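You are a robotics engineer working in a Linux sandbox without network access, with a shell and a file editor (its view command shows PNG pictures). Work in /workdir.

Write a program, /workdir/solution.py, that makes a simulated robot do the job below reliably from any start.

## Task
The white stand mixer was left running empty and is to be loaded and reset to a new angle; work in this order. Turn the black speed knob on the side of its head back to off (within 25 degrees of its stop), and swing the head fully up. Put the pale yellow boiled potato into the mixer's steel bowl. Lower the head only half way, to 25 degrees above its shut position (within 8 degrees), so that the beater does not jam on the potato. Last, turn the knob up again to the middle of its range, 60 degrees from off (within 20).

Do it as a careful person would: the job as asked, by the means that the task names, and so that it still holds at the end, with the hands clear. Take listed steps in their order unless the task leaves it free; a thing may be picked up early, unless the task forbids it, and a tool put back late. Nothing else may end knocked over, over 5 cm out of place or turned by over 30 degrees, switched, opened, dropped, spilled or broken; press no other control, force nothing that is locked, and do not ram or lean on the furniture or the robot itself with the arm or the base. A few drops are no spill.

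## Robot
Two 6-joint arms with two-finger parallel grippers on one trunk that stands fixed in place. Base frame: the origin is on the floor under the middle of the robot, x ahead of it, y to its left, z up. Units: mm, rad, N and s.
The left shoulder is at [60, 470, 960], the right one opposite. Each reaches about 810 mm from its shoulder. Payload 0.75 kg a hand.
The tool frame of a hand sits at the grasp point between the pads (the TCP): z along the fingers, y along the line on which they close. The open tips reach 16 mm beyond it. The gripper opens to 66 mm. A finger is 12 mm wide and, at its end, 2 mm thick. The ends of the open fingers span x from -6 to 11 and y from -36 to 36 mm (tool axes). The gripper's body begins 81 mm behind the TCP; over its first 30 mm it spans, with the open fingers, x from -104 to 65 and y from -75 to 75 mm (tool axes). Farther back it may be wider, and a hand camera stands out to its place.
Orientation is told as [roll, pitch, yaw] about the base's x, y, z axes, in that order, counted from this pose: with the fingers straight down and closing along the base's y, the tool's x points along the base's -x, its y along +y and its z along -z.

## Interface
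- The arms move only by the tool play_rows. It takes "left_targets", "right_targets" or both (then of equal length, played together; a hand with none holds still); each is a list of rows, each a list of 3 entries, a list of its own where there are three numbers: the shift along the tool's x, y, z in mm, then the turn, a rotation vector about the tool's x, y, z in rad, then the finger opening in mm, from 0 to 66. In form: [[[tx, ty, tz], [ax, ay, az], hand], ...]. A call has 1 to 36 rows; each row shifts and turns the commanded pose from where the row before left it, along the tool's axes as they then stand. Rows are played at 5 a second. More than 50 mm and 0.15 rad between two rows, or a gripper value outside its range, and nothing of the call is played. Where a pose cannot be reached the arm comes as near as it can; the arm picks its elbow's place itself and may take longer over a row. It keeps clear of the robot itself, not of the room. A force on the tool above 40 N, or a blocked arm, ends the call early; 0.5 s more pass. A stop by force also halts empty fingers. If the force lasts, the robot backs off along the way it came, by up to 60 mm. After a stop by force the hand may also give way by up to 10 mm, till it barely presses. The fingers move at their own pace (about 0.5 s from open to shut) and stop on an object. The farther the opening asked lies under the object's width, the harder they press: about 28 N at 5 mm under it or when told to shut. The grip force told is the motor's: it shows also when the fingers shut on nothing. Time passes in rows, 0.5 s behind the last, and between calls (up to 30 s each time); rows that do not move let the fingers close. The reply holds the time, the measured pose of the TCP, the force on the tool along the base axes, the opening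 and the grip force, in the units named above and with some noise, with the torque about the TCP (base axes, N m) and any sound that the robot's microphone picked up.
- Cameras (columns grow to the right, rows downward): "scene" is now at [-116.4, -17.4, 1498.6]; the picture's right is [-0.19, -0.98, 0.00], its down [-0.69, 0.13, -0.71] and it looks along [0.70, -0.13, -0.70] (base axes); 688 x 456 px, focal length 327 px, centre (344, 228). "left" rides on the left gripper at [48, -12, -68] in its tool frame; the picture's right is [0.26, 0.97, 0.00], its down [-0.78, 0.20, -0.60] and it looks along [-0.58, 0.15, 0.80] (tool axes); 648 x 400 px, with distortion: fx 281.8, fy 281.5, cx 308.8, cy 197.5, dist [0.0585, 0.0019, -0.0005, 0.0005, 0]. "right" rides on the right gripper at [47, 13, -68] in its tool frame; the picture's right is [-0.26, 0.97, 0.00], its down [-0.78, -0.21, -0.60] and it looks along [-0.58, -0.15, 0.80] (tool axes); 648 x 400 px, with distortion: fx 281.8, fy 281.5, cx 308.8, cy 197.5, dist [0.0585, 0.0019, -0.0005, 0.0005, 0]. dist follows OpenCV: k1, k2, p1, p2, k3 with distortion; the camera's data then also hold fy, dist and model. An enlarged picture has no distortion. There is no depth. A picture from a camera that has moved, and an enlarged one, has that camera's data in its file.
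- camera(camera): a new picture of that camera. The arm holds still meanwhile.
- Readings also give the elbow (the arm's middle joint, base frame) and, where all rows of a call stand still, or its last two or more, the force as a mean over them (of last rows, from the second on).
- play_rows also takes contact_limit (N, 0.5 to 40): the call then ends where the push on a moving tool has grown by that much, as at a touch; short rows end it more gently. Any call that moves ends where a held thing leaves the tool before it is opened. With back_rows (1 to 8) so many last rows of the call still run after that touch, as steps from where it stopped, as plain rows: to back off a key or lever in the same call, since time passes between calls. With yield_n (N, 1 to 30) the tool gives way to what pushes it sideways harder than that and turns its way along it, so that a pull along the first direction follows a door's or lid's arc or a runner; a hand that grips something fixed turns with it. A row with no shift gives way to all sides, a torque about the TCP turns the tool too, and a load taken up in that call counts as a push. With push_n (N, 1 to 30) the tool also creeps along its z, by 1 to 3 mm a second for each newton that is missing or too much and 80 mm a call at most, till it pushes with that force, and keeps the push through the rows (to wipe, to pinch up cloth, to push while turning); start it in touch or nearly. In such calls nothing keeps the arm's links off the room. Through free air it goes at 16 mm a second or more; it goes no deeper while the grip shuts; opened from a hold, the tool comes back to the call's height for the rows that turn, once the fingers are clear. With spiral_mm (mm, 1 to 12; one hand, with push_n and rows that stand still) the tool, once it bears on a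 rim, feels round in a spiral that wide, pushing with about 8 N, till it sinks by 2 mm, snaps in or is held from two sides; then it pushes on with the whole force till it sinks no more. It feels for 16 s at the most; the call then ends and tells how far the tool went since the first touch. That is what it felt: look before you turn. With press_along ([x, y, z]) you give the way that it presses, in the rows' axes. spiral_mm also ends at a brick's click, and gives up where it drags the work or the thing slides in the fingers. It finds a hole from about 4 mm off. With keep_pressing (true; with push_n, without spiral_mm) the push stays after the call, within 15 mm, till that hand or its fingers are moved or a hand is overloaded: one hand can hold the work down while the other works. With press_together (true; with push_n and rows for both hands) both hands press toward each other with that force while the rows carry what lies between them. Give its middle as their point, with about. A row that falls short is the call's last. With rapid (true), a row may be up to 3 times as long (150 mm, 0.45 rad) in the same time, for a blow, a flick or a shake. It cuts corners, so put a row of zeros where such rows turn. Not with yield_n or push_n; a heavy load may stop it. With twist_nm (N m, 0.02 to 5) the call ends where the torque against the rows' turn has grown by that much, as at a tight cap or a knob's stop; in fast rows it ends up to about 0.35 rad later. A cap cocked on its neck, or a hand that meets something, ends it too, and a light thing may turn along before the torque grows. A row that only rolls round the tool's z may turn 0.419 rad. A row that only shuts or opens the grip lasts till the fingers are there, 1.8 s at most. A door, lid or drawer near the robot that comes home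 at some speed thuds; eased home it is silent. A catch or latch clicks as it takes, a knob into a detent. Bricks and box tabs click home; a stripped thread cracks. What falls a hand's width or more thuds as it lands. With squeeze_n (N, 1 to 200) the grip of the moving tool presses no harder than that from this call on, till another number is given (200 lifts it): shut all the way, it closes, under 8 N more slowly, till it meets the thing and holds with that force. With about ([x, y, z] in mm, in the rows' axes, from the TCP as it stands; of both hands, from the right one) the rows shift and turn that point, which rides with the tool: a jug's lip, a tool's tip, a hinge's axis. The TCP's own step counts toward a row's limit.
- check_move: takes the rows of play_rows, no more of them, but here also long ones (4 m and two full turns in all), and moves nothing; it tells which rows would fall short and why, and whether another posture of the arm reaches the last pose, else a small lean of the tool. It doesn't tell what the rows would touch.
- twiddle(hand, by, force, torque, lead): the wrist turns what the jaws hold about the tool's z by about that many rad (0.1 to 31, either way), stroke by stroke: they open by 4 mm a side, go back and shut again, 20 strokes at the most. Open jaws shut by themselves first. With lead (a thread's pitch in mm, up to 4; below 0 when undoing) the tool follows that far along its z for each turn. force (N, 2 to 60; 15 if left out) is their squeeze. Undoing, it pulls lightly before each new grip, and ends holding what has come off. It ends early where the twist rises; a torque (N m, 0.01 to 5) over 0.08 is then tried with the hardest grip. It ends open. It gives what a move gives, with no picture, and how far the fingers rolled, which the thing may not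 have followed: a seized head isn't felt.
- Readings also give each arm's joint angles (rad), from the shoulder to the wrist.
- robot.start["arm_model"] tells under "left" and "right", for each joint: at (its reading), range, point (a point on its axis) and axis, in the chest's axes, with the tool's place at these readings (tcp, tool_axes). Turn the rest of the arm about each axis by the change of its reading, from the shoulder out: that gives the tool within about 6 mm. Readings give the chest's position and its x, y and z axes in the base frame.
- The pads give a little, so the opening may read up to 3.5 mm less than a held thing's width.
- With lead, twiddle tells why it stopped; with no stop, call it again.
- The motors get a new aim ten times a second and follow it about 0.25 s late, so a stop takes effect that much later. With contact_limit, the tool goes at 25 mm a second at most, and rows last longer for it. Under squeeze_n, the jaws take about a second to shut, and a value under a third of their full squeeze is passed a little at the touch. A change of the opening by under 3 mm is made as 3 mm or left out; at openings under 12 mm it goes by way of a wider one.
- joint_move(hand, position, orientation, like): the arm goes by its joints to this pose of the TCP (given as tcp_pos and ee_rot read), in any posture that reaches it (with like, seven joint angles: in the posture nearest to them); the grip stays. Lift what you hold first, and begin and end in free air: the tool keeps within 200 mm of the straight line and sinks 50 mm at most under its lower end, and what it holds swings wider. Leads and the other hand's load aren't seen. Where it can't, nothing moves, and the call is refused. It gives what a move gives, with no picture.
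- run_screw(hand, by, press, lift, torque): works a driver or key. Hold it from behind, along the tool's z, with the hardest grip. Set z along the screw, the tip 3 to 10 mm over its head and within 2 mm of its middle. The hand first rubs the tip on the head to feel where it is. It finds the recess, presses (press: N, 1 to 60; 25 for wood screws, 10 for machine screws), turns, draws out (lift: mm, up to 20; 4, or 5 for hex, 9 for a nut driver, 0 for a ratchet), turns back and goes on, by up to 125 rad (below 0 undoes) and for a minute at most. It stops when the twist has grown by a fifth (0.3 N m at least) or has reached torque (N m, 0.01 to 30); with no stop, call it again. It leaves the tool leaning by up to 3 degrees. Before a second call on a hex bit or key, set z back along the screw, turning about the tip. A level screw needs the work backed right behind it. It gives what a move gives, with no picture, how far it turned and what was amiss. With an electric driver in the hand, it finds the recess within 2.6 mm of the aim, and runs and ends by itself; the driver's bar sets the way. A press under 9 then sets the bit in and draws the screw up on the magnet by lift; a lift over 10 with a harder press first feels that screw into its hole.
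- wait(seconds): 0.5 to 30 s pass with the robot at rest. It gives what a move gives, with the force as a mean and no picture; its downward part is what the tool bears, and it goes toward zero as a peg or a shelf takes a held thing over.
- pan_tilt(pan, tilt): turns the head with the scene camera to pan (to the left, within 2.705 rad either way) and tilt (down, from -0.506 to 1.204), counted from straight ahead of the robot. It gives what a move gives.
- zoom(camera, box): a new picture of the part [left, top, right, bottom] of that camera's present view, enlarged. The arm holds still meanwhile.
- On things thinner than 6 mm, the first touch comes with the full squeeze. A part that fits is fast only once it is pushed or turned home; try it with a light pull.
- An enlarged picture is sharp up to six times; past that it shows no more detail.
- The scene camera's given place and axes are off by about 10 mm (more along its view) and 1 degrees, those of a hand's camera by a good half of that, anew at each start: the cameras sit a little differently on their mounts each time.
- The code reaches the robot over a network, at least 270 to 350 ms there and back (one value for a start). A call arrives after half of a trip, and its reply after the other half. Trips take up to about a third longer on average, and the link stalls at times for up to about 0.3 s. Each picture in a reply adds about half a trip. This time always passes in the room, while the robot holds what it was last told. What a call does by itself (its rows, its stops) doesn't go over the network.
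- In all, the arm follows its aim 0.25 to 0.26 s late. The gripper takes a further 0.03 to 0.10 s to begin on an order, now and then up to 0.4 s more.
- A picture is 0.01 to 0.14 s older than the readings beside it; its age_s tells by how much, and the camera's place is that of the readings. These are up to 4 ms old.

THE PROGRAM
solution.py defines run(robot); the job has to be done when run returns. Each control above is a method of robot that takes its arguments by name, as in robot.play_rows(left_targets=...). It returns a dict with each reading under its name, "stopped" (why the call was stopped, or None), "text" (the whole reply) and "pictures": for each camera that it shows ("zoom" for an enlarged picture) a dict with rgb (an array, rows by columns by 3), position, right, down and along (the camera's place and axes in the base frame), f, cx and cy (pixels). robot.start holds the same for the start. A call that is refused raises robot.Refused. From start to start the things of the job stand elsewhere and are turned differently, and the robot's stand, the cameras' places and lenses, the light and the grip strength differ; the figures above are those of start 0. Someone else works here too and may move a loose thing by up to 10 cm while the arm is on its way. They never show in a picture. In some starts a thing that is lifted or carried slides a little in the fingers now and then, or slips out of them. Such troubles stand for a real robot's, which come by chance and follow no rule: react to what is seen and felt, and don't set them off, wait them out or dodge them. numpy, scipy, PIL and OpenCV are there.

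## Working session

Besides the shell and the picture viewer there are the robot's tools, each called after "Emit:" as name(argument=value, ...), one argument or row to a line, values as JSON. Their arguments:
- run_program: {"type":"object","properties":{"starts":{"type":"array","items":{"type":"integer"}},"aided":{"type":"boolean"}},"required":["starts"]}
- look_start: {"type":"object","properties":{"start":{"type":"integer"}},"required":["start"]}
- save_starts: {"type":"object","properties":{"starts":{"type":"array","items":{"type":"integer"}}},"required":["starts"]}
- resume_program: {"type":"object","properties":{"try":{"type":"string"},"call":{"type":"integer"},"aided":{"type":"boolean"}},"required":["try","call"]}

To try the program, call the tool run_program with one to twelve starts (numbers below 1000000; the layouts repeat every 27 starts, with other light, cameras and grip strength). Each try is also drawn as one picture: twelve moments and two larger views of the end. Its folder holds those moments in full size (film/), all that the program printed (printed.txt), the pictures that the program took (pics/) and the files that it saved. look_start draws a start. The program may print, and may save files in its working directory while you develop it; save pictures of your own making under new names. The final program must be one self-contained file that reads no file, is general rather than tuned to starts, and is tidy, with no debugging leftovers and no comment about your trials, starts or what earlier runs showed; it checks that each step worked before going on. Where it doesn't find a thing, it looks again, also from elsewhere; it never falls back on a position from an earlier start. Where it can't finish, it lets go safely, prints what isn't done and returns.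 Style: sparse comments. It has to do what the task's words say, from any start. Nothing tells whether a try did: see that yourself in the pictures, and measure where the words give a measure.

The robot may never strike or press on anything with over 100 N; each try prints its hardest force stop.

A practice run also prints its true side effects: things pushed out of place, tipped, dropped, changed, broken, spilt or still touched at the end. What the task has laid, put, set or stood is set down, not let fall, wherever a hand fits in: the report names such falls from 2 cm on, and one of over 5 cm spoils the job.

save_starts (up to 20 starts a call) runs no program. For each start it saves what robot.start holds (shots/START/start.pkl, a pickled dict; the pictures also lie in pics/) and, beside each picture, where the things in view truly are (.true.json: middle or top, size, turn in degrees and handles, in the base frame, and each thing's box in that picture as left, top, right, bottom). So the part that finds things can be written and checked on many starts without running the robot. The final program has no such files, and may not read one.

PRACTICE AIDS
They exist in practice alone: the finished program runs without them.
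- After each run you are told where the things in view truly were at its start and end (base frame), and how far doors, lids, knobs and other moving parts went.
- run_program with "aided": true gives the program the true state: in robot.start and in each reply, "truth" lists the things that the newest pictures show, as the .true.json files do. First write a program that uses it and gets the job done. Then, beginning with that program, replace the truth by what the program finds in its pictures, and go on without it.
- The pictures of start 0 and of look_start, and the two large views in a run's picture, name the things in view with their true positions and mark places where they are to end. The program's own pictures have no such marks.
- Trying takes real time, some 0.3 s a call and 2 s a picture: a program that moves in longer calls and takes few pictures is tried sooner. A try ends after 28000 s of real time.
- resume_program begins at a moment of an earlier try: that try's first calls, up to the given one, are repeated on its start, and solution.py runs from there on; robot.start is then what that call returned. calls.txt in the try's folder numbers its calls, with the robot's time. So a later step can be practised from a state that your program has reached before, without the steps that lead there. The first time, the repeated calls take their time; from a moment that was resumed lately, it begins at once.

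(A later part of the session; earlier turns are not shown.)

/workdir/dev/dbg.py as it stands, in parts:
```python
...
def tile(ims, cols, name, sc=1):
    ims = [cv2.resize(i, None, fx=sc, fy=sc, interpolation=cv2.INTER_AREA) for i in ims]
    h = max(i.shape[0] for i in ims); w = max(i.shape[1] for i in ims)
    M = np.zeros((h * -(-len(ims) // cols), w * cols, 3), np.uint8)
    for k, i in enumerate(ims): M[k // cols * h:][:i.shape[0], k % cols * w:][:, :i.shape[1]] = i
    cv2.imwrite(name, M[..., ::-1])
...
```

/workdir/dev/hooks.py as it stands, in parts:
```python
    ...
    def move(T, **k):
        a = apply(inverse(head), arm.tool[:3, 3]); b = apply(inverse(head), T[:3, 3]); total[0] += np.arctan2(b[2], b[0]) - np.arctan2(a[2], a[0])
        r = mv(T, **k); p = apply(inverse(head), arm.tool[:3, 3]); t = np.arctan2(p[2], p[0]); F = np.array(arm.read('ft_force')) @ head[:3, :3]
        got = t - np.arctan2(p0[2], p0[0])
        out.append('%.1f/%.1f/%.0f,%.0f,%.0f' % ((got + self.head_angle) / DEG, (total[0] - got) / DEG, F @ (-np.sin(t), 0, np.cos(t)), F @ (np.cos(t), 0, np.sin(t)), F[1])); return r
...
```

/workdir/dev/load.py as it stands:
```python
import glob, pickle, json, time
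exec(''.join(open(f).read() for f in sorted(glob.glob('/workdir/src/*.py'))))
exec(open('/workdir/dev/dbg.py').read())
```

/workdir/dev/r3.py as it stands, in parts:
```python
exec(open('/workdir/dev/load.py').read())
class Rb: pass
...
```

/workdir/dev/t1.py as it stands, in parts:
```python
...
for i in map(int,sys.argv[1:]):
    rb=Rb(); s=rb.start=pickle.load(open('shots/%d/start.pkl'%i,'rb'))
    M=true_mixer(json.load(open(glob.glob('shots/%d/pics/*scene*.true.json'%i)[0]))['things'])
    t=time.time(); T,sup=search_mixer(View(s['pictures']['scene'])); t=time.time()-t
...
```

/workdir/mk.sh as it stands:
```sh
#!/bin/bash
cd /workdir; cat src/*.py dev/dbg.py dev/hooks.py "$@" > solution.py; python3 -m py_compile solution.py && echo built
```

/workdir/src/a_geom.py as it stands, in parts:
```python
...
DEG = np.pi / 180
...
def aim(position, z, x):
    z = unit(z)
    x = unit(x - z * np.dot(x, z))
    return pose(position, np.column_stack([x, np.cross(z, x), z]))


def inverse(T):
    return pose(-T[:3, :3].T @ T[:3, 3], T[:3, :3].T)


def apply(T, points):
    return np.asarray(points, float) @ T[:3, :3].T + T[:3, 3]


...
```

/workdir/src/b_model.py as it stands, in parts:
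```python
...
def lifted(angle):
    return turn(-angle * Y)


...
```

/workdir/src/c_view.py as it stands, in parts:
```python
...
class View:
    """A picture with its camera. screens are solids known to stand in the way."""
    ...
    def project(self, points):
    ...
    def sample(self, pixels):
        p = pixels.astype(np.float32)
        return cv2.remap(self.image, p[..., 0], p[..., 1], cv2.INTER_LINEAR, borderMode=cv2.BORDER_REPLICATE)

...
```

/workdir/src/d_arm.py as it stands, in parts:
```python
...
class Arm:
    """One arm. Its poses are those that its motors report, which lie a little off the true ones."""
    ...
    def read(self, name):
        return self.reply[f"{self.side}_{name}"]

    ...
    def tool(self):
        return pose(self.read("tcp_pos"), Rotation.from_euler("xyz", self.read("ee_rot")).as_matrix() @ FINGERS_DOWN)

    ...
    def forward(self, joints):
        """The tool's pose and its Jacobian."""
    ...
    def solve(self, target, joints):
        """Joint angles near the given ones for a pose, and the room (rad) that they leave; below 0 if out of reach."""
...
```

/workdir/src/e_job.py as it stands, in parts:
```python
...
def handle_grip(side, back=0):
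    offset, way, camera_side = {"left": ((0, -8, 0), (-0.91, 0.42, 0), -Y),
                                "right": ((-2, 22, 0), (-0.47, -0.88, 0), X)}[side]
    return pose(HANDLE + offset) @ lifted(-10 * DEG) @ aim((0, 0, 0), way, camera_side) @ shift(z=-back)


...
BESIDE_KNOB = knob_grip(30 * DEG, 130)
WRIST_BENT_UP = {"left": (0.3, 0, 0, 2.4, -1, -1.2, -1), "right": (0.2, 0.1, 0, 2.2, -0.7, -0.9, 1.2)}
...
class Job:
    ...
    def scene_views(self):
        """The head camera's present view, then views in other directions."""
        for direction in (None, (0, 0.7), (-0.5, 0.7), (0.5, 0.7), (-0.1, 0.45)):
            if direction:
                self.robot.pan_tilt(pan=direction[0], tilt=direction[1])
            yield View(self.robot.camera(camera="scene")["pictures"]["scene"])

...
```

Emit:
run_program(
  starts=[100,101,102,103,105,106,108,109,111,112],
)

```text
start 100: the program ran to its end; ended at 322 s after 153 calls; force stops 1, the hardest at 40 N; side effects: none; picture: runs/021_start100/film.png
truly, at the start (base frame, mm): stand mixer speed dial middle [539.0, -161.0, 1048.0], turned to 60.0 degrees (shut 0.0, open 120.0); stand mixer head middle [538.0, -57.0, 1046.0], turned to -0.0 degrees (shut 0.0, open 50.0); boiled potato middle [637.0, 245.0, 781.0], turned 132.0 degrees; mixer bowl middle [468.0, -13.0, 876.0], turned -135.0 degrees
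truly, at the end (base frame, mm): stand mixer speed dial middle [558.0, -180.0, 1063.0], turned to 60.0 degrees (shut 0.0, open 120.0); stand mixer head middle [560.0, -79.0, 1090.0], turned to 23.3 degrees (shut 0.0, open 50.0); boiled potato middle [509.0, -2.0, 830.0], turned 93.0 degrees; mixer bowl middle [468.0, -13.0, 876.0], turned -135.0 degrees; stand mixer beater middle [464.0, 16.0, 981.0], turned to 14405.3 degrees (shut 0.0, open 180.0); stand mixer middle [530.0, -50.0, 872.0], turned -135.0 degrees
truly, parts that move: stand mixer speed dial turns from 0 (shut) to 120 (open) degrees: 60 at the start, 0 to 61.6 on the way, 60 at the end; stand mixer head turns from 0 (shut) to 50 (open) degrees: -0 at the start, -0 to 50 on the way, 23.3 at the end; stand mixer beater turns from 0 (shut) to 180 (open) degrees: 5915.4 at the start, 5915.4 to 14405.3 on the way, 14405.3 at the end
  !! right t 108.4 stopped in row 3 (right hand): the force on the tool passed its limit at 40 N (the readings are from after the stop); the commanded pose is now the measured one [] F [-0.8 -0.6 -1.3
Done.

start 101: the program ran to its end; ended at 291 s after 142 calls; force stops 0; side effects: none; picture: runs/021_start101/film.png
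truly, at the start (base frame, mm): stand mixer speed dial middle [539.0, -232.0, 1048.0], turned to 60.0 degrees (shut 0.0, open 120.0); stand mixer head middle [538.0, -128.0, 1046.0], turned to -0.0 degrees (shut 0.0, open 50.0); boiled potato middle [665.0, 216.0, 781.0], turned 12.0 degrees; mixer bowl middle [468.0, -84.0, 876.0], turned -135.0 degrees
truly, at the end (base frame, mm): stand mixer speed dial middle [559.0, -252.0, 1064.0], turned to 59.8 degrees (shut 0.0, open 120.0); stand mixer head middle [562.0, -152.0, 1093.0], turned to 25.0 degrees (shut 0.0, open 50.0); boiled potato middle [504.0, -83.0, 828.0], turned -145.0 degrees; mixer bowl middle [471.0, -81.0, 876.0], turned -137.0 degrees; stand mixer beater middle [464.0, -54.0, 987.0], turned to 14351.3 degrees (shut 0.0, open 180.0); stand mixer middle [530.0, -120.0, 872.0], turned -135.0 degrees
truly, parts that move: stand mixer speed dial turns from 0 (shut) to 120 (open) degrees: 60 at the start, -0 to 60.3 on the way, 59.8 at the end; stand mixer head turns from 0 (shut) to 50 (open) degrees: -0 at the start, -0 to 50 on the way, 25 at the end; stand mixer beater turns from 0 (shut) to 180 (open) degrees: 5656.2 at the start, 5656.2 to 14351.3 on the way, 14351.3 at the end
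Done.

start 102: the program ran to its end; ended at 270 s after 133 calls; force stops 0; side effects: none; picture: runs/021_start102/film.png
truly, at the start (base frame, mm): stand mixer speed dial middle [504.0, -196.0, 1048.0], turned to 60.0 degrees (shut 0.0, open 120.0); stand mixer head middle [503.0, -92.0, 1046.0], turned to -0.0 degrees (shut 0.0, open 50.0); boiled potato middle [593.0, 243.0, 781.0], turned 75.0 degrees; mixer bowl middle [433.0, -48.0, 876.0], turned -135.0 degrees
truly, at the end (base frame, mm): stand mixer speed dial middle [523.0, -216.0, 1064.0], turned to 59.8 degrees (shut 0.0, open 120.0); stand mixer head middle [526.0, -116.0, 1092.0], turned to 24.5 degrees (shut 0.0, open 50.0); boiled potato middle [470.0, -25.0, 830.0], turned -139.0 degrees; mixer bowl middle [433.0, -48.0, 876.0], turned -135.0 degrees; stand mixer beater middle [429.0, -19.0, 985.0], turned to 14030.9 degrees (shut 0.0, open 180.0); stand mixer middle [495.0, -85.0, 872.0], turned -135.0 degrees
truly, parts that move: stand mixer speed dial turns from 0 (shut) to 120 (open) degrees: 60 at the start, 0 to 62.5 on the way, 59.8 at the end; stand mixer head turns from 0 (shut) to 50 (open) degrees: -0 at the start, -0 to 50 on the way, 24.5 at the end; stand mixer beater turns from 0 (shut) to 180 (open) degrees: 5631 at the start, 5631 to 14030.9 on the way, 14030.9 at the end
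Done.

start 103: the program ran to its end; ended at 322 s after 155 calls; force stops 1, the hardest at 40 N; side effects: none; picture: runs/021_start103/film.png
truly, at the start (base frame, mm): stand mixer speed dial middle [574.0, -196.0, 1048.0], turned to 60.0 degrees (shut 0.0, open 120.0); stand mixer head middle [574.0, -92.0, 1046.0], turned to -0.0 degrees (shut 0.0, open 50.0); boiled potato middle [679.0, 195.0, 781.0], turned 48.0 degrees; mixer bowl middle [503.0, -48.0, 876.0], turned -135.0 degrees
truly, at the end (base frame, mm): stand mixer speed dial middle [593.0, -215.0, 1063.0], turned to 60.3 degrees (shut 0.0, open 120.0); stand mixer head middle [596.0, -115.0, 1091.0], turned to 23.8 degrees (shut 0.0, open 50.0); boiled potato middle [525.0, -46.0, 829.0], turned 34.0 degrees; mixer bowl middle [503.0, -48.0, 876.0], turned -135.0 degrees; stand mixer beater middle [500.0, -19.0, 982.0], turned to 14668.1 degrees (shut 0.0, open 180.0); stand mixer middle [566.0, -85.0, 872.0], turned -135.0 degrees
truly, parts that move: stand mixer speed dial turns from 0 (shut) to 120 (open) degrees: 60 at the start, -0 to 60.7 on the way, 60.3 at the end; stand mixer head turns from 0 (shut) to 50 (open) degrees: -0 at the start, -0 to 50 on the way, 23.8 at the end; stand mixer beater turns from 0 (shut) to 180 (open) degrees: 5937 at the start, 5937 to 14668.1 on the way, 14668.1 at the end
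  !! right t 107.2 stopped in row 2 (right hand): the force on the tool passed its limit at 40 N (the readings are from after the stop); the commanded pose is now the measured one [] F [4.1 3.7 4.8] q
Done.

start 105: the program ran to its end; ended at 312 s after 149 calls; force stops 0; side effects: none; picture: runs/021_start105/film.png
truly, at the start (base frame, mm): stand mixer speed dial middle [539.0, -161.0, 1048.0], turned to 60.0 degrees (shut 0.0, open 120.0); stand mixer head middle [538.0, -57.0, 1046.0], turned to -0.0 degrees (shut 0.0, open 50.0); boiled potato middle [660.0, 199.0, 781.0], turned -129.0 degrees; mixer bowl middle [468.0, -13.0, 876.0], turned -135.0 degrees
truly, at the end (base frame, mm): stand mixer speed dial middle [557.0, -179.0, 1063.0], turned to 59.9 degrees (shut 0.0, open 120.0); stand mixer head middle [560.0, -79.0, 1090.0], turned to 22.9 degrees (shut 0.0, open 50.0); boiled potato middle [499.0, 15.0, 829.0], turned 104.0 degrees; mixer bowl middle [468.0, -13.0, 876.0], turned -135.0 degrees; stand mixer beater middle [465.0, 16.0, 979.0], turned to 14243.3 degrees (shut 0.0, open 180.0); stand mixer middle [530.0, -50.0, 872.0], turned -135.0 degrees
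truly, parts that move: stand mixer speed dial turns from 0 (shut) to 120 (open) degrees: 60 at the start, 0 to 60 on the way, 59.9 at the end; stand mixer head turns from 0 (shut) to 50 (open) degrees: -0 at the start, -0 to 50 on the way, 22.9 at the end; stand mixer beater turns from 0 (shut) to 180 (open) degrees: 5573.4 at the start, 5573.4 to 14243.3 on the way, 14243.3 at the end
Done.

start 106: the program ran to its end; ended at 269 s after 136 calls; force stops 1, the hardest at 40 N; side effects: none; picture: runs/021_start106/film.png
truly, at the start (base frame, mm): stand mixer speed dial middle [539.0, -232.0, 1048.0], turned to 60.0 degrees (shut 0.0, open 120.0); stand mixer head middle [538.0, -128.0, 1046.0], turned to -0.0 degrees (shut 0.0, open 50.0); boiled potato middle [669.0, 231.0, 781.0], turned -10.0 degrees; mixer bowl middle [468.0, -84.0, 876.0], turned -135.0 degrees
truly, at the end (base frame, mm): stand mixer speed dial middle [560.0, -253.0, 1064.0], turned to 59.9 degrees (shut 0.0, open 120.0); stand mixer head middle [564.0, -153.0, 1095.0], turned to 26.0 degrees (shut 0.0, open 50.0); boiled potato middle [505.0, -59.0, 830.0], turned -99.0 degrees; mixer bowl middle [468.0, -83.0, 876.0], turned -135.0 degrees; stand mixer beater middle [464.0, -54.0, 991.0], turned to 14149.7 degrees (shut 0.0, open 180.0); stand mixer middle [530.0, -120.0, 872.0], turned -135.0 degrees
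truly, parts that move: stand mixer speed dial turns from 0 (shut) to 120 (open) degrees: 60 at the start, -0 to 60.1 on the way, 59.9 at the end; stand mixer head turns from 0 (shut) to 50 (open) degrees: -0 at the start, -0 to 50 on the way, 26 at the end; stand mixer beater turns from 0 (shut) to 180 (open) degrees: 5717.4 at the start, 5717.4 to 14149.7 on the way, 14149.7 at the end
  !! right t 67.5 stopped in row 3 (right hand): the force on the tool passed its limit at 40 N (the readings are from after the stop); the commanded pose is now the measured one [] F [3.4 4.8 6.4] q 
Done.

start 108: the program ran to its end; ended at 314 s after 164 calls; force stops 1, the hardest at 40 N; side effects: none; picture: runs/021_start108/film.png
truly, at the start (base frame, mm): stand mixer speed dial middle [574.0, -196.0, 1048.0], turned to 60.0 degrees (shut 0.0, open 120.0); stand mixer head middle [574.0, -92.0, 1046.0], turned to -0.0 degrees (shut 0.0, open 50.0); boiled potato middle [687.0, 229.0, 781.0], turned -178.0 degrees; mixer bowl middle [503.0, -48.0, 876.0], turned -135.0 degrees
truly, at the end (base frame, mm): stand mixer speed dial middle [592.0, -214.0, 1063.0], turned to 60.3 degrees (shut 0.0, open 120.0); stand mixer head middle [595.0, -114.0, 1089.0], turned to 22.5 degrees (shut 0.0, open 50.0); boiled potato middle [535.0, -17.0, 831.0], turned 40.0 degrees; mixer bowl middle [503.0, -48.0, 876.0], turned -135.0 degrees; stand mixer beater middle [500.0, -19.0, 978.0], turned to 13958.9 degrees (shut 0.0, open 180.0); stand mixer middle [566.0, -85.0, 872.0], turned -135.0 degrees
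truly, parts that move: stand mixer speed dial turns from 0 (shut) to 120 (open) degrees: 60 at the start, -0 to 60.7 on the way, 60.3 at the end; stand mixer head turns from 0 (shut) to 50 (open) degrees: -0 at the start, -0 to 50 on the way, 22.5 at the end; stand mixer beater turns from 0 (shut) to 180 (open) degrees: 5908.2 at the start, 5908.2 to 13958.9 on the way, 13958.9 at the end
  !! right t 106.0 stopped in row 2 (right hand): the force on the tool passed its limit at 40 N (the readings are from after the stop); the commanded pose is now the measured one [] F [4.7 5.1 8.9] q
Done.

start 109: the program ran to its end; ended at 283 s after 138 calls; force stops 1, the hardest at 40 N; side effects: none; picture: runs/021_start109/film.png
truly, at the start (base frame, mm): stand mixer speed dial middle [539.0, -161.0, 1048.0], turned to 60.0 degrees (shut 0.0, open 120.0); stand mixer head middle [538.0, -57.0, 1046.0], turned to -0.0 degrees (shut 0.0, open 50.0); boiled potato middle [647.0, 237.0, 781.0], turned -130.0 degrees; mixer bowl middle [468.0, -13.0, 876.0], turned -135.0 degrees
truly, at the end (base frame, mm): stand mixer speed dial middle [582.0, -204.0, 1066.0], turned to 0.0 degrees (shut 0.0, open 120.0); stand mixer head middle [598.0, -117.0, 1121.0], turned to 49.7 degrees (shut 0.0, open 50.0); boiled potato middle [499.0, 3.0, 829.0], turned 173.0 degrees; mixer bowl middle [470.0, -15.0, 876.0], turned -135.0 degrees; stand mixer beater middle [478.0, 3.0, 1083.0], turned to 10743.5 degrees (shut 0.0, open 180.0); stand mixer middle [530.0, -50.0, 872.0], turned -135.0 degrees
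truly, parts that move: stand mixer speed dial turns from 0 (shut) to 120 (open) degrees: 60 at the start, -0 to 60.2 on the way, 0 at the end; stand mixer head turns from 0 (shut) to 50 (open) degrees: -0 at the start, -0 to 49.7 on the way, 49.7 at the end; stand mixer beater turns from 0 (shut) to 180 (open) degrees: 5577 at the start, 5577 to 10743.5 on the way, 10743.5 at the end
  !! right t 105.2 stopped in row 3 (right hand): the force on the tool passed its limit at 40 N (the readings are from after the stop); the commanded pose is now the measured one [] F [4.8 2.2 3.4] q
Could not put the potato into the bowl: the potato is not where it was
Could not put the potato into the bowl: the potato is not seen in the bowl
Could not put the potato into the bowl: the potato is not where it was
Not done: put the potato into the bowl, lower the head half way, turn the knob to its middle

start 111: the program ran to its end; ended at 319 s after 157 calls; force stops 1, the hardest at 40 N; side effects: none; picture: runs/021_start111/film.png
truly, at the start (base frame, mm): stand mixer speed dial middle [504.0, -126.0, 1048.0], turned to 60.0 degrees (shut 0.0, open 120.0); stand mixer head middle [503.0, -22.0, 1046.0], turned to -0.0 degrees (shut 0.0, open 50.0); boiled potato middle [611.0, 301.0, 781.0], turned 102.0 degrees; mixer bowl middle [433.0, 22.0, 876.0], turned -135.0 degrees
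truly, at the end (base frame, mm): stand mixer speed dial middle [522.0, -144.0, 1063.0], turned to 59.8 degrees (shut 0.0, open 120.0); stand mixer head middle [525.0, -43.0, 1090.0], turned to 23.0 degrees (shut 0.0, open 50.0); boiled potato middle [471.0, 38.0, 829.0], turned 86.0 degrees; mixer bowl middle [433.0, 22.0, 876.0], turned -135.0 degrees; stand mixer beater middle [429.0, 52.0, 980.0], turned to 14592.4 degrees (shut 0.0, open 180.0); stand mixer middle [495.0, -14.0, 872.0], turned -135.0 degrees
truly, parts that move: stand mixer speed dial turns from 0 (shut) to 120 (open) degrees: 60 at the start, -0 to 62.8 on the way, 59.8 at the end; stand mixer head turns from 0 (shut) to 50 (open) degrees: -0 at the start, -0 to 50 on the way, 23 at the end; stand mixer beater turns from 0 (shut) to 180 (open) degrees: 5796.6 at the start, 5796.6 to 14592.4 on the way, 14592.4 at the end
Could not bring the right hand up: it found no way there; nothing moved
  !! right t 100.1 stopped in row 3 (right hand): the force on the tool passed its limit at 40 N (the readings are from after the stop); the commanded pose is now the measured one [] F [ 2.  -1.1 -0.7
Could not put the potato into the bowl: the potato is not where it was
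Done.

start 112: the program ran to its end; ended at 333 s after 158 calls; force stops 1, the hardest at 40 N; side effects: none; picture: runs/021_start112/film.png
truly, at the start (base frame, mm): stand mixer speed dial middle [539.0, -161.0, 1048.0], turned to 60.0 degrees (shut 0.0, open 120.0); stand mixer head middle [538.0, -57.0, 1046.0], turned to -0.0 degrees (shut 0.0, open 50.0); boiled potato middle [690.0, 253.0, 781.0], turned -28.0 degrees; mixer bowl middle [468.0, -13.0, 876.0], turned -135.0 degrees
truly, at the end (base frame, mm): stand mixer speed dial middle [557.0, -179.0, 1063.0], turned to 59.9 degrees (shut 0.0, open 120.0); stand mixer head middle [560.0, -79.0, 1090.0], turned to 23.1 degrees (shut 0.0, open 50.0); boiled potato middle [499.0, 21.0, 831.0], turned -130.0 degrees; mixer bowl middle [468.0, -13.0, 876.0], turned -135.0 degrees; stand mixer beater middle [465.0, 16.0, 980.0], turned to 14419.7 degrees (shut 0.0, open 180.0); stand mixer middle [530.0, -50.0, 872.0], turned -135.0 degrees
truly, parts that move: stand mixer speed dial turns from 0 (shut) to 120 (open) degrees: 60 at the start, -0 to 61.9 on the way, 59.9 at the end; stand mixer head turns from 0 (shut) to 50 (open) degrees: -0 at the start, -0 to 50 on the way, 23.1 at the end; stand mixer beater turns from 0 (shut) to 180 (open) degrees: 5793 at the start, 5793 to 14419.7 on the way, 14419.7 at the end
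  !! right t 119.1 stopped in row 2 (right hand): the force on the tool passed its limit at 40 N (the readings are from after the stop); the commanded pose is now the measured one [] F [ -6.  -11.3 -1
Done.
```

```bash
cd /workdir; cut -c1-230 runs/021_start109/full.txt | sed -n '14,80p'; echo ------; cut -c1-230 runs/021_start111/full.txt | sed -n '1,4p;18,50p'
```

```text
 swing left 3.3/3.7/-21,9,-3 10.7/3.3/-16,-1,-2 17.5/3.5/-18,11,-2 24.6/3.4/-24,8,0 24.0/2.8/15,-19,-8
 #5 head sup 0.62 angle 23.4 [-3.5 -1.4 -2.9  0.   0.  -0. ]
 #6 locate sup 0.72 [ 5.6  6.  12.8] [-1.3  2.   0.7]
 #7 locate sup 0.65 [-1.2 -1.1 -3. ] [ 0.4 -0.1 -0.7]
 grip right 10.9 26.7 t 95.0
  !! right t 105.2 stopped in row 3 (right hand): the force on the tool passed its limit at 40 N (the readings are from after the stop); the commanded pose is now the measured one [] F [4.8 2.2 3.4] q [0.94, 0.34, 0.0, 0.92, 2.35,
== swing t 105.2 peak F 29  gaps 66.0 10.9
 swing right 28.1/2.3/-13,-7,14 35.2/2.2/-14,-10,14 43.3/1.1/-11,-19,18 48.6/-0.8/-7,-22,8 49.6/-0.7/3,2,-5
 #8 head sup 0.82 angle 49.4 [2.9 1.3 2.  0.  0.  0.3]
 #9 potato (array([638.8, 248.3, 778.7]), array([ 54.5, 207.6,  -4.2]), 151)
 #10 potato (array([647.3, 236.7, 778.5]), array([  8.5, -11.6,  -0.3]), 56)
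== choose_grasp t 123.6 peak F 25 (np.float64(158.33589898157462), 30, 0) gaps 66.0 65.8
 #11 potato (array([645.8, 234.1, 779.5]), array([-1.5, -2.6,  1.1]), 58)
 #12 potato None
Could not put the potato into the bowl: the potato is not where it was
 #13 potato (array([697.3, 229.4, 777.5]), array([113. , 188.7,  -5.4]), 89)
 #14 potato (array([698. , 215.8, 778.6]), array([  0.7, -13.6,   1.2]), 51)
== choose_grasp t 143.3 peak F 20 (np.float64(158.2743298374782), 40, 0) gaps 66.0 65.8
 #15 potato (array([694.1, 211.1, 781.3]), array([-4. , -4.6,  2.7]), 61)
 #16 potato (array([694.5, 211.3, 781.2]), array([ 0.5,  0.2, -0.1]), 63)
 grip left 46.8 4.8 t 157.4
== pick_potato t 160.4 peak F 26  gaps 46.8 65.8
 #17 potato (array([ 238.3,   77.8, 1015.5]), array([-27.4,   1.1,  -2.3]), 35)
 #18 potato (array([ 241.5,   83.4, 1019.7]), array([3.1, 5.6, 4.3]), 30)
 #19 potato (array([ 244.5,   80.8, 1020. ]), array([ 3. , -2.5,  0.3]), 21)
 grip right 42.9 5.4 t 189.5
== hand_over t 198.7 peak F 16  gaps 65.8 42.9
 #20 locate sup 0.78 [10.6  9.3 -9.9] [1.1 2.3 2.6]
 #21 track [ 1.4  0.4 -2. ] [-1.  -0.1  0.1]
 #22 track [ 0.4  0.6 -2.4] [-0.2  0.1 -0. ]
 #23 track [ 0.4 -0.   2.2] [-0.   0.2  0. ]
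 #24 track [ 0.1  0.2 -2.5] [-0.2  0.3  0. ]
 #25 track [0. 0. 0.] [0. 0. 0.]
 #26 track [0. 0. 0.] [0. 0. 0.]
 #27 potato None
 #28 potato None
 #29 potato None
 #30 potato None
Could not put the potato into the bowl: the potato is not seen in the bowl
 #31 potato (array([543.8,  18.4, 778.6]), array([-40.5, -22.3,  -4.4]), 92)
 #32 potato None
Could not put the potato into the bowl: the potato is not where it was
Not done: put the potato into the bowl, lower the head half way, turn the knob to its middle
------
 search 0.89 [604.5 -99.6 985.6]
Could not bring the right hand up: it found no way there; nothing moved
 #0 locate sup 0.71 [-13.8  12.4   3.2] [ 3.   0.  -2.9]
 #1 locate sup 0.63 [ 2.6  0.6 -0.3] [-0.5 -0.7 -1. ]
 #7 locate sup 0.59 [-0.9 -2.1  1.9] [-0.2  0.2 -0.4]
 grip right 10.7 22.7 t 89.7
  !! right t 100.1 stopped in row 3 (right hand): the force on the tool passed its limit at 40 N (the readings are from after the stop); the commanded pose is now the measured one [] F [ 2.  -1.1 -0.7] q [1.02, 0.42, 0.0, 0.78, 2.
== swing t 100.1 peak F 24  gaps 65.9 10.9
 swing right 28.0/2.6/-14,-8,13 36.0/1.6/-13,-11,13 44.2/0.4/-11,-16,13 49.7/-2.1/-6,-15,6 50.6/-1.9/2,-2,-1
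 #8 head sup 0.84 angle 50.9 [3.5 1.5 2.3 0.  0.  0.7]
 #9 potato (array([623.5, 317.4, 775.4]), array([ 58. , 241.8,   1.1]), 100)
 #10 potato (array([608.4, 300.6, 775.3]), array([-15.1, -16.7,  -0.1]), 86)
== choose_grasp t 118.3 peak F 27 (np.float64(162.84573668846357), 30, 0) gaps 65.9 65.9
 #11 potato None
Could not put the potato into the bowl: the potato is not where it was
 #12 potato (array([591.3, 230.8, 770.6]), array([ 25.7, 155.3,  -3.7]), 97)
 #13 potato (array([572.8, 213.8, 773.7]), array([-18.5, -17. ,   3.1]), 84)
== choose_grasp t 133.8 peak F 15 (np.float64(138.46189220055578), 30, 0) gaps 65.9 65.9
 #14 potato (array([570. , 210.7, 775.6]), array([-2.8, -3.2,  1.9]), 86)
 #15 potato (array([571.3, 211.4, 777.2]), array([1.3, 0.8, 1.6]), -94)
 grip left 51.4 5.3 t 148.3
== pick_potato t 151.0 peak F 19  gaps 51.4 65.9
 #16 potato (array([ 266.7,  113.8, 1015. ]), array([16.5,  7.8,  9. ]), 58)
 #17 potato (array([ 266.1,  105.8, 1014.8]), array([-0.6, -8. , -0.2]), 44)
 #18 potato (array([ 266. ,  101.6, 1015.5]), array([-0.1, -4.2,  0.6]), 23)
 grip right 42.6 5.9 t 177.3
== hand_over t 186.2 peak F 19  gaps 65.9 42.6
 #19 locate sup 0.87 [-15.7   4.5  11.1] [-0.4  0.  -1.6]
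 #20 track [-0.4 -2.1  1.8] [ 0.4  0.1 -0.2]
 #21 track [ 0.3 -1.8  0.6] [ 0.6 -0.2 -0.1]
 #22 track [ 0.6  1.1 -1.2] [-0.4  0.3 -0. ]
 #23 track [ 0.  -0.   0.7] [0.1 0.2 0. ]
 #24 track [-0.1 -0.2 -1.5] [-0.  0. -0.]
 #25 track [-0.6 -0.7 -1.4] [-0.1  0.2 -0. ]
 #26 potato (array([496.3,  42. , 848. ]), array([34.9, 17.2, 16.3]), 8)
== put_in_bowl t 251.0 peak F 33  gaps 65.9 65.9
 #27 locate sup 0.68 [ 6.6  9.  -3.2] [0.2 0.2 0.5]
```

View /workdir/runs/021_start109/log.jpg

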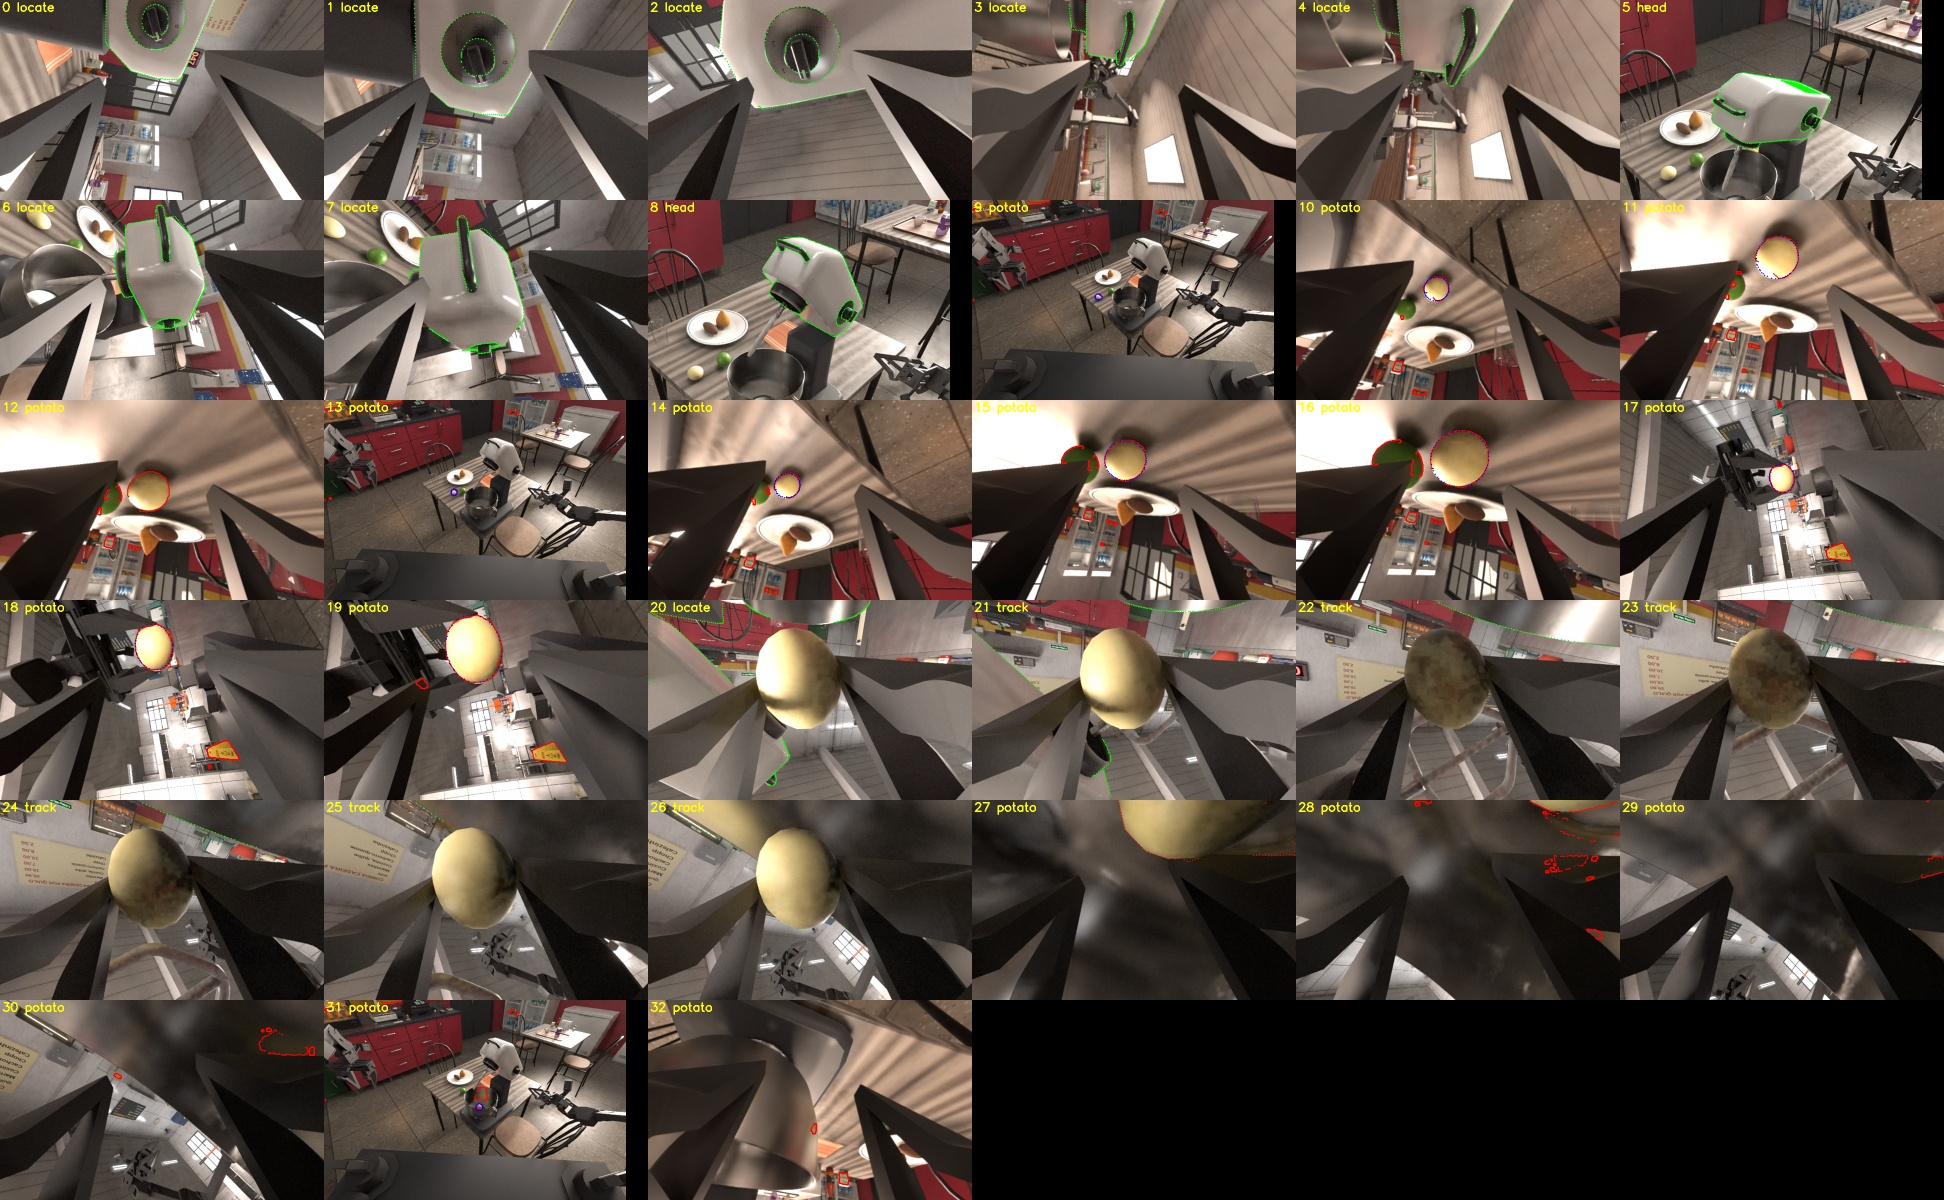

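```bash
cd /workdir && cat > dev/m1.py <<'E'
exec(open('/workdir/dev/load.py').read())
ims=[]
for i in range(27):
    s=pickle.load(open('shots/%d/start.pkl'%i,'rb')); v=View(s['pictures']['scene'])
    t=json.load(open(glob.glob('shots/%d/pics/*scene*.true.json'%i)[0]))['things']
    c=np.array([x for x in t if 'potato' in x['name']][0]['centre'])
    x,y=np.meshgrid(np.arange(200,-200,-1.5),np.arange(200,-200,-1.5),indexing='ij')
    im=v.sample(v.project(np.stack([x+c[0],y+c[1],0*x+c[2]],-1)))
    im=(255*np.clip(im**1.5,0,1)).astype(np.uint8).copy(); cv2.putText(im,str(i),(4,22),0,0.8,(255,255,0),2); ims.append(im)
tile(ims,7,'tmp/m.jpg',1)
E
python3 dev/m1.py
```

```text
(no output)
```

View /workdir/tmp/m.jpg

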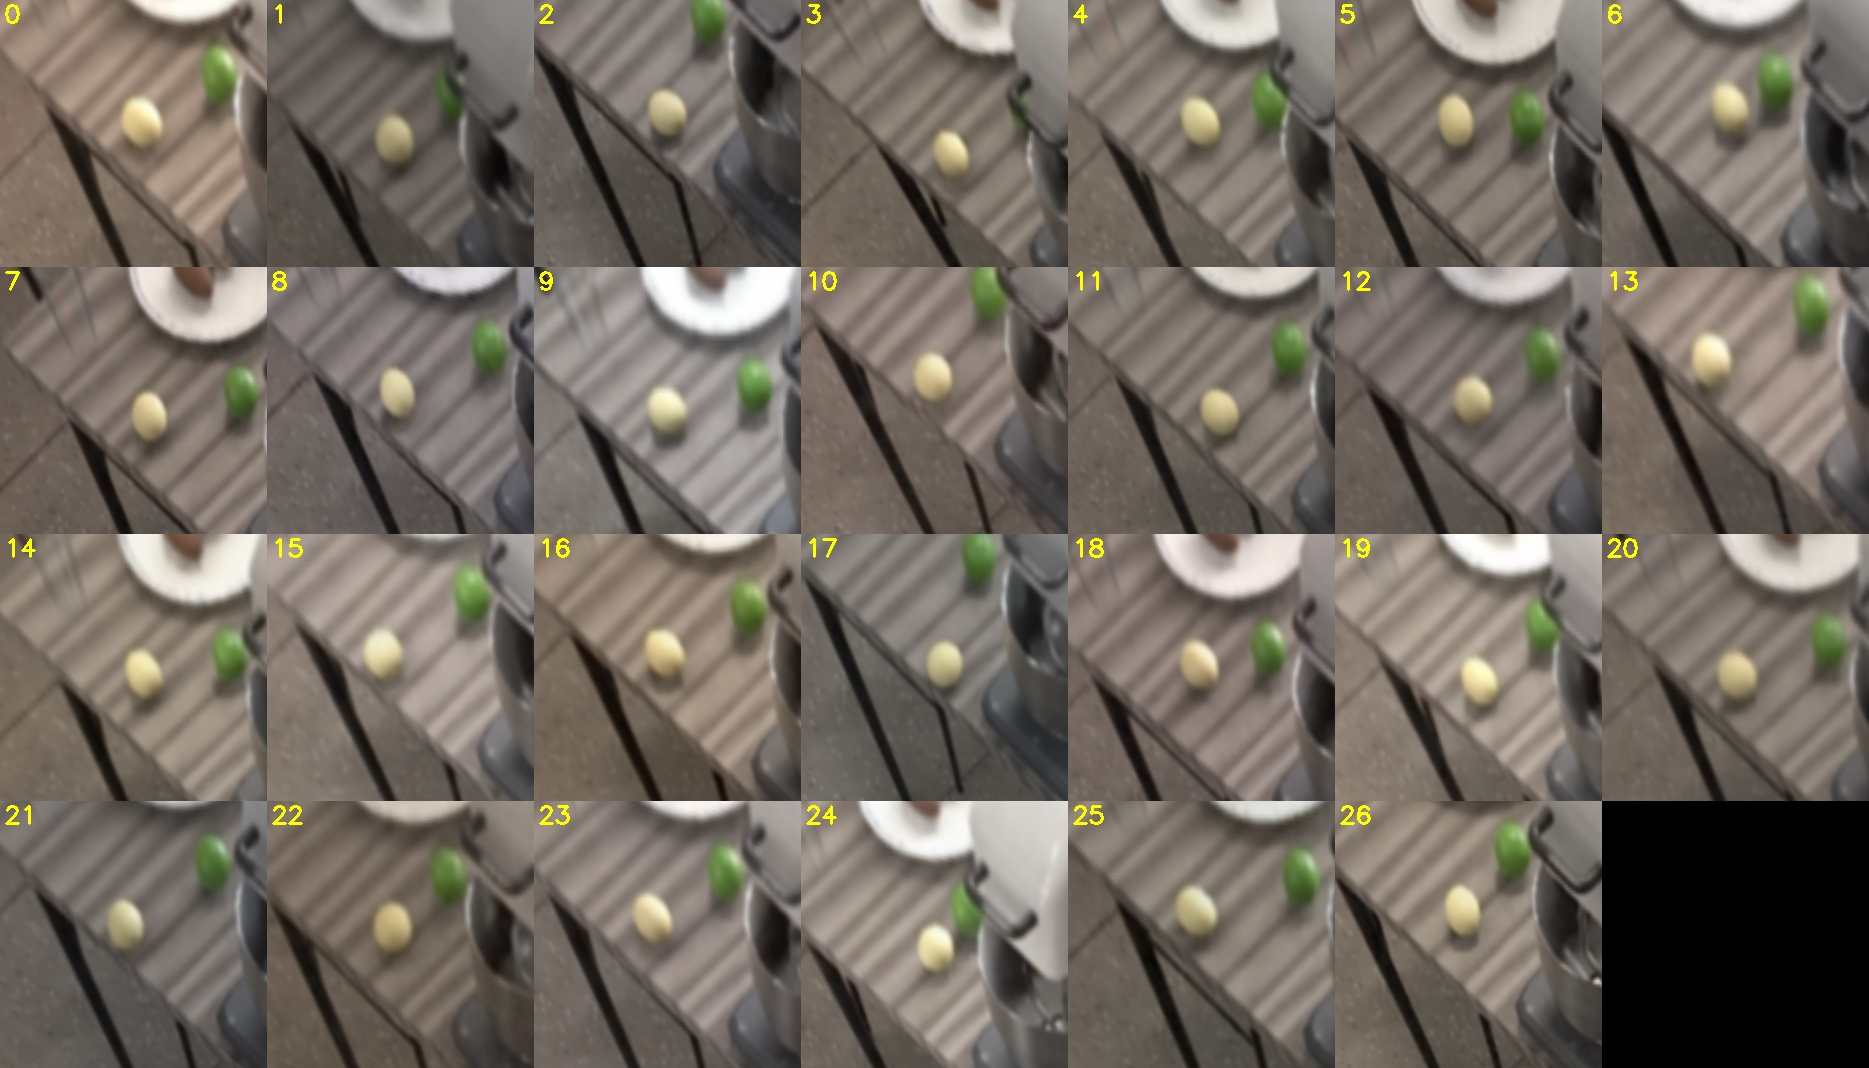

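```bash
cd /workdir && sed -n '36,56p' runs/021_start111/calls.txt | cut -c1-150; sed -n '36,56p' runs/021_start109/calls.txt | cut -c1-100; grep -h "swing right" runs/021_*/full.txt | grep -v "^ swing right 4[0-9]\.[0-9]/-" | cut -c1-250
cat > dev/r4.py <<'E'
exec(open('/workdir/dev/load.py').read())
class Rb: pass
rb=Rb(); rb.start=pickle.load(open('shots/2/start.pkl','rb'))
J=Job(rb); R,L=J.right,J.left
PIVS=[[626,-216,992],[661,-180,992],[626,-145,992],[590,-180,992],[590,-110,992]]
def dev(A,q0,q1):
    P=np.array([A.forward(q0+(q1-q0)*t)[0][:3,3] for t in np.linspace(0,1,40)]); a,b=P[0],P[-1]
    t=np.clip((P-a)@(b-a)/np.dot(b-a,b-a),0,1)
    return 'off %d sink %d'%(np.linalg.norm(P-a-t[:,None]*(b-a),axis=1).max(), min(a[2],b[2])-P[:,2].min())
for p in PIVS:
    M=aim(p,Z,np.array([-1.,1,0]))
    q=R.solve(M@BESIDE_KNOB,np.array(WRIST_BENT_UP['right'],float))[0]
    ql=L.solve(M@lifted(10*DEG)@handle_grip('left',130),np.array(WRIST_BENT_UP['left'],float))[0]
    print(p,q,dev(R,R.joints,q),'|',ql,dev(L,L.joints,ql))
E
python3 dev/r4.py
```

```text
36 78.3 s play_rows
37 80.3 s play_rows
38 80.7 s camera
39 83.2 s play_rows
40 83.5 s camera
41 85.2 s play_rows
42 87.9 s play_rows
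43 89.7 s play_rows
44 92.1 s play_rows
45 94.6 s play_rows
46 96.8 s play_rows
47 98.8 s play_rows
48 100.1 s play_rows
49 102.0 s play_rows
50 104.2 s play_rows
51 106.5 s play_rows
52 109.6 s play_rows
53 112.8 s play_rows
54 113.2 s camera
55 113.6 s zoom
56 114.6 s camera
36 75.4 s joint_move
37 75.7 s camera
38 76.3 s zoom
39 80.2 s play_rows
40 82.4 s play_rows
41 82.8 s camera
42 85.3 s play_rows
43 85.7 s camera
44 87.5 s play_rows
45 90.4 s play_rows
46 91.7 s play_rows
47 93.1 s play_rows
48 95.0 s play_rows
49 97.4 s play_rows
50 99.7 s play_rows
51 102.0 s play_rows
52 103.7 s play_rows
53 105.2 s play_rows
54 107.0 s play_rows
55 109.3 s play_rows
56 111.6 s play_rows
 swing right 25.8/2.9/-14,-4,11 32.9/2.8/-14,-4,6 40.4/2.3/-12,-4,-0 47.2/0.3/-8,-5,-6 48.8/0.1/-13,-28,15 48.7/1.4/-1,-1,1
 swing right 2.2/4.8/-21,-1,7 10.3/3.7/-16,-1,4 17.7/3.3/-16,-1,-5 24.8/3.2/-15,-4,-3 32.1/2.9/-12,-7,-4 39.7/2.3/-11,-7,-5 46.3/0.8/-8,-17,-3 49.0/-0.1/-8,-16,7 50.3/-0.1/-10,-19,15 50.4/1.0/-16,-21,22 50.4/0.5/-1,7,-20
 swing right 2.0/5.0/-20,-1,5 10.0/4.0/-18,-4,-0 17.2/3.8/-15,-6,-1 24.3/3.7/-15,-3,-7 31.2/3.8/-15,-9,-4 38.2/3.8/-13,-11,-3 44.2/3.7/-12,-10,-6 48.5/2.3/-7,-14,-6 50.2/1.9/-10,-24,3 50.2/3.0/-15,-26,10 50.1/1.9/-2,-2,-19
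 swing right 28.4/1.6/-12,-4,8 35.4/1.6/-12,-10,14 43.2/0.7/-10,-22,14 46.6/0.7/-9,-15,23 48.7/0.3/-8,-15,19 50.4/-0.1/-6,-8,13 50.8/0.6/3,4,-6
 swing right 29.2/2.5/-13,-7,14 36.1/2.6/-13,-9,9 43.3/2.3/-12,-12,8 47.8/1.2/-9,-7,-3 50.2/0.0/-9,-24,10 50.4/1.0/-11,-22,28 50.4/0.5/0,3,-4
 swing right 1.8/5.2/-20,2,3 9.7/4.3/-17,-0,-3 17.1/3.9/-16,-4,-3 24.5/3.5/-15,-4,-5 32.2/2.8/-14,-6,-5 40.0/2.0/-11,-12,-1 46.7/0.3/-9,-19,-4 49.1/-0.4/-10,-22,16 49.3/0.6/2,6,-6
 swing right 34.5/1.9/-12,-5,7 41.4/2.1/-10,-4,-0 47.6/0.2/-7,-20,5 49.0/-0.0/-7,-15,13 49.6/0.6/-12,-20,27 49.6/1.8/4,8,-7
 swing right 28.1/2.3/-13,-7,14 35.2/2.2/-14,-10,14 43.3/1.1/-11,-19,18 48.6/-0.8/-7,-22,8 49.6/-0.7/3,2,-5
 swing right 28.0/2.6/-14,-8,13 36.0/1.6/-13,-11,13 44.2/0.4/-11,-16,13 49.7/-2.1/-6,-15,6 50.6/-1.9/2,-2,-1
 swing right 27.5/2.7/-14,-8,9 34.2/2.9/-13,-7,3 41.5/2.7/-12,-13,3 47.6/0.8/-8,-11,-6 49.4/0.2/-9,-29,10 49.4/1.4/-2,-11,12
[626, -216, 992] [-0.03 -0.11  0.    2.49 -0.98 -1.08  1.13] off 175 sink 0 | [ 0.58 -0.03  0.    2.17 -0.94 -0.83 -0.83] off 191 sink 0
[661, -180, 992] [ 0.11 -0.    0.    2.36 -0.85 -0.99  1.08] off 162 sink 0 | [ 0.43  0.01  0.    2.12 -1.09 -0.93 -0.72] off 201 sink 0
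[626, -145, 992] [ 0.27 -0.09  0.    2.46 -0.67 -0.92  0.97] off 152 sink 0 | [ 0.36 -0.13  0.    2.28 -1.12 -0.99 -0.72] off 198 sink 0
[590, -180, 992] [ 0.14 -0.22  0.    2.6  -0.8  -0.99  1.04] off 162 sink 0 | [ 0.54 -0.18  0.    2.34 -0.96 -0.86 -0.82] off 185 sink 0
[590, -110, 992] [ 0.46 -0.15  0.    2.53 -0.43 -0.86  0.82] off 138 sink 5 | [ 0.27 -0.27  0.    2.43 -1.19 -1.06 -0.68] off 194 sink 0
```

```bash
cd /workdir && for d in runs/021_start111 runs/020_start3 runs/016_start3 runs/021_start10{0,1,2,3,8}; do echo $d; grep -B1 joint_move $d/calls.txt | tr '\n' ';' | cut -c1-250; echo; done
cat > dev/e11.py <<'E'
def MAIN(robot):
    now = robot.start; n = 111 if now['time'] < 92 else 109
    robot.start = pickle.load(open('/workdir/shots/%d/start.pkl' % (n % 27), 'rb'))
    R = Arm(robot, 'right'); R.reply = now; R.opening = 0
    head = [r for r in pickle.load(open('/workdir/runs/021_start%d/rec.pkl' % n, 'rb')) if r[0] == 'locate'][7][-1][0]
    p0 = apply(inverse(head), R.tool[:3, 3]); T0 = R.tool
    def show(ok):
        p = apply(inverse(head), R.tool[:3, 3]); t = np.arctan2(p[2], p[0]); F = np.array(R.read('ft_force')) @ head[:3, :3]; a = t - np.arctan2(p0[2], p0[0])
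        print(ok, 'at %.1f' % (a / DEG + 23.5), 'F', np.array([F @ (-np.sin(t), 0, np.cos(t)), F @ (np.cos(t), 0, np.sin(t)), F[1]]), R.reply['time'], R.reply['stopped'])
    for step in (7, 7, 7):
        show(R.move(head @ lifted(step * DEG) @ inverse(head) @ R.tool, stride=7, yield_n=4))
    for k in range(3):
        show(R.move(head @ lifted(10 * DEG) @ inverse(head) @ R.tool, stride=2, yield_n=4, contact_limit=8))
    print(R.reply['text'][-300:].replace('\n', '|'))
E
./mk.sh dev/e11.py
```

```text
runs/021_start111
1 0.4 s camera;2 9.1 s joint_move;--;15 33.4 s play_rows;16 37.8 s joint_move;--;32 68.7 s play_rows;33 73.1 s joint_move;

runs/020_start3
1 0.4 s camera;2 8.8 s joint_move;--;15 33.4 s play_rows;16 37.6 s joint_move;--;34 70.0 s play_rows;35 74.3 s joint_move;

runs/016_start3
1 0.4 s camera;2 8.4 s joint_move;

runs/021_start100
1 0.4 s camera;2 9.4 s joint_move;--;16 34.4 s play_rows;17 38.7 s joint_move;--;34 72.2 s play_rows;35 76.6 s joint_move;

runs/021_start101
1 0.4 s camera;2 8.7 s joint_move;

runs/021_start102
1 0.4 s camera;2 8.6 s joint_move;

runs/021_start103
1 0.4 s camera;2 9.4 s joint_move;--;15 34.0 s play_rows;16 38.2 s joint_move;--;33 70.6 s play_rows;34 74.9 s joint_move;

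runs/021_start108
1 0.4 s camera;2 9.4 s joint_move;--;15 31.7 s play_rows;16 35.9 s joint_move;--;34 68.0 s play_rows;35 72.3 s joint_move;

built
```

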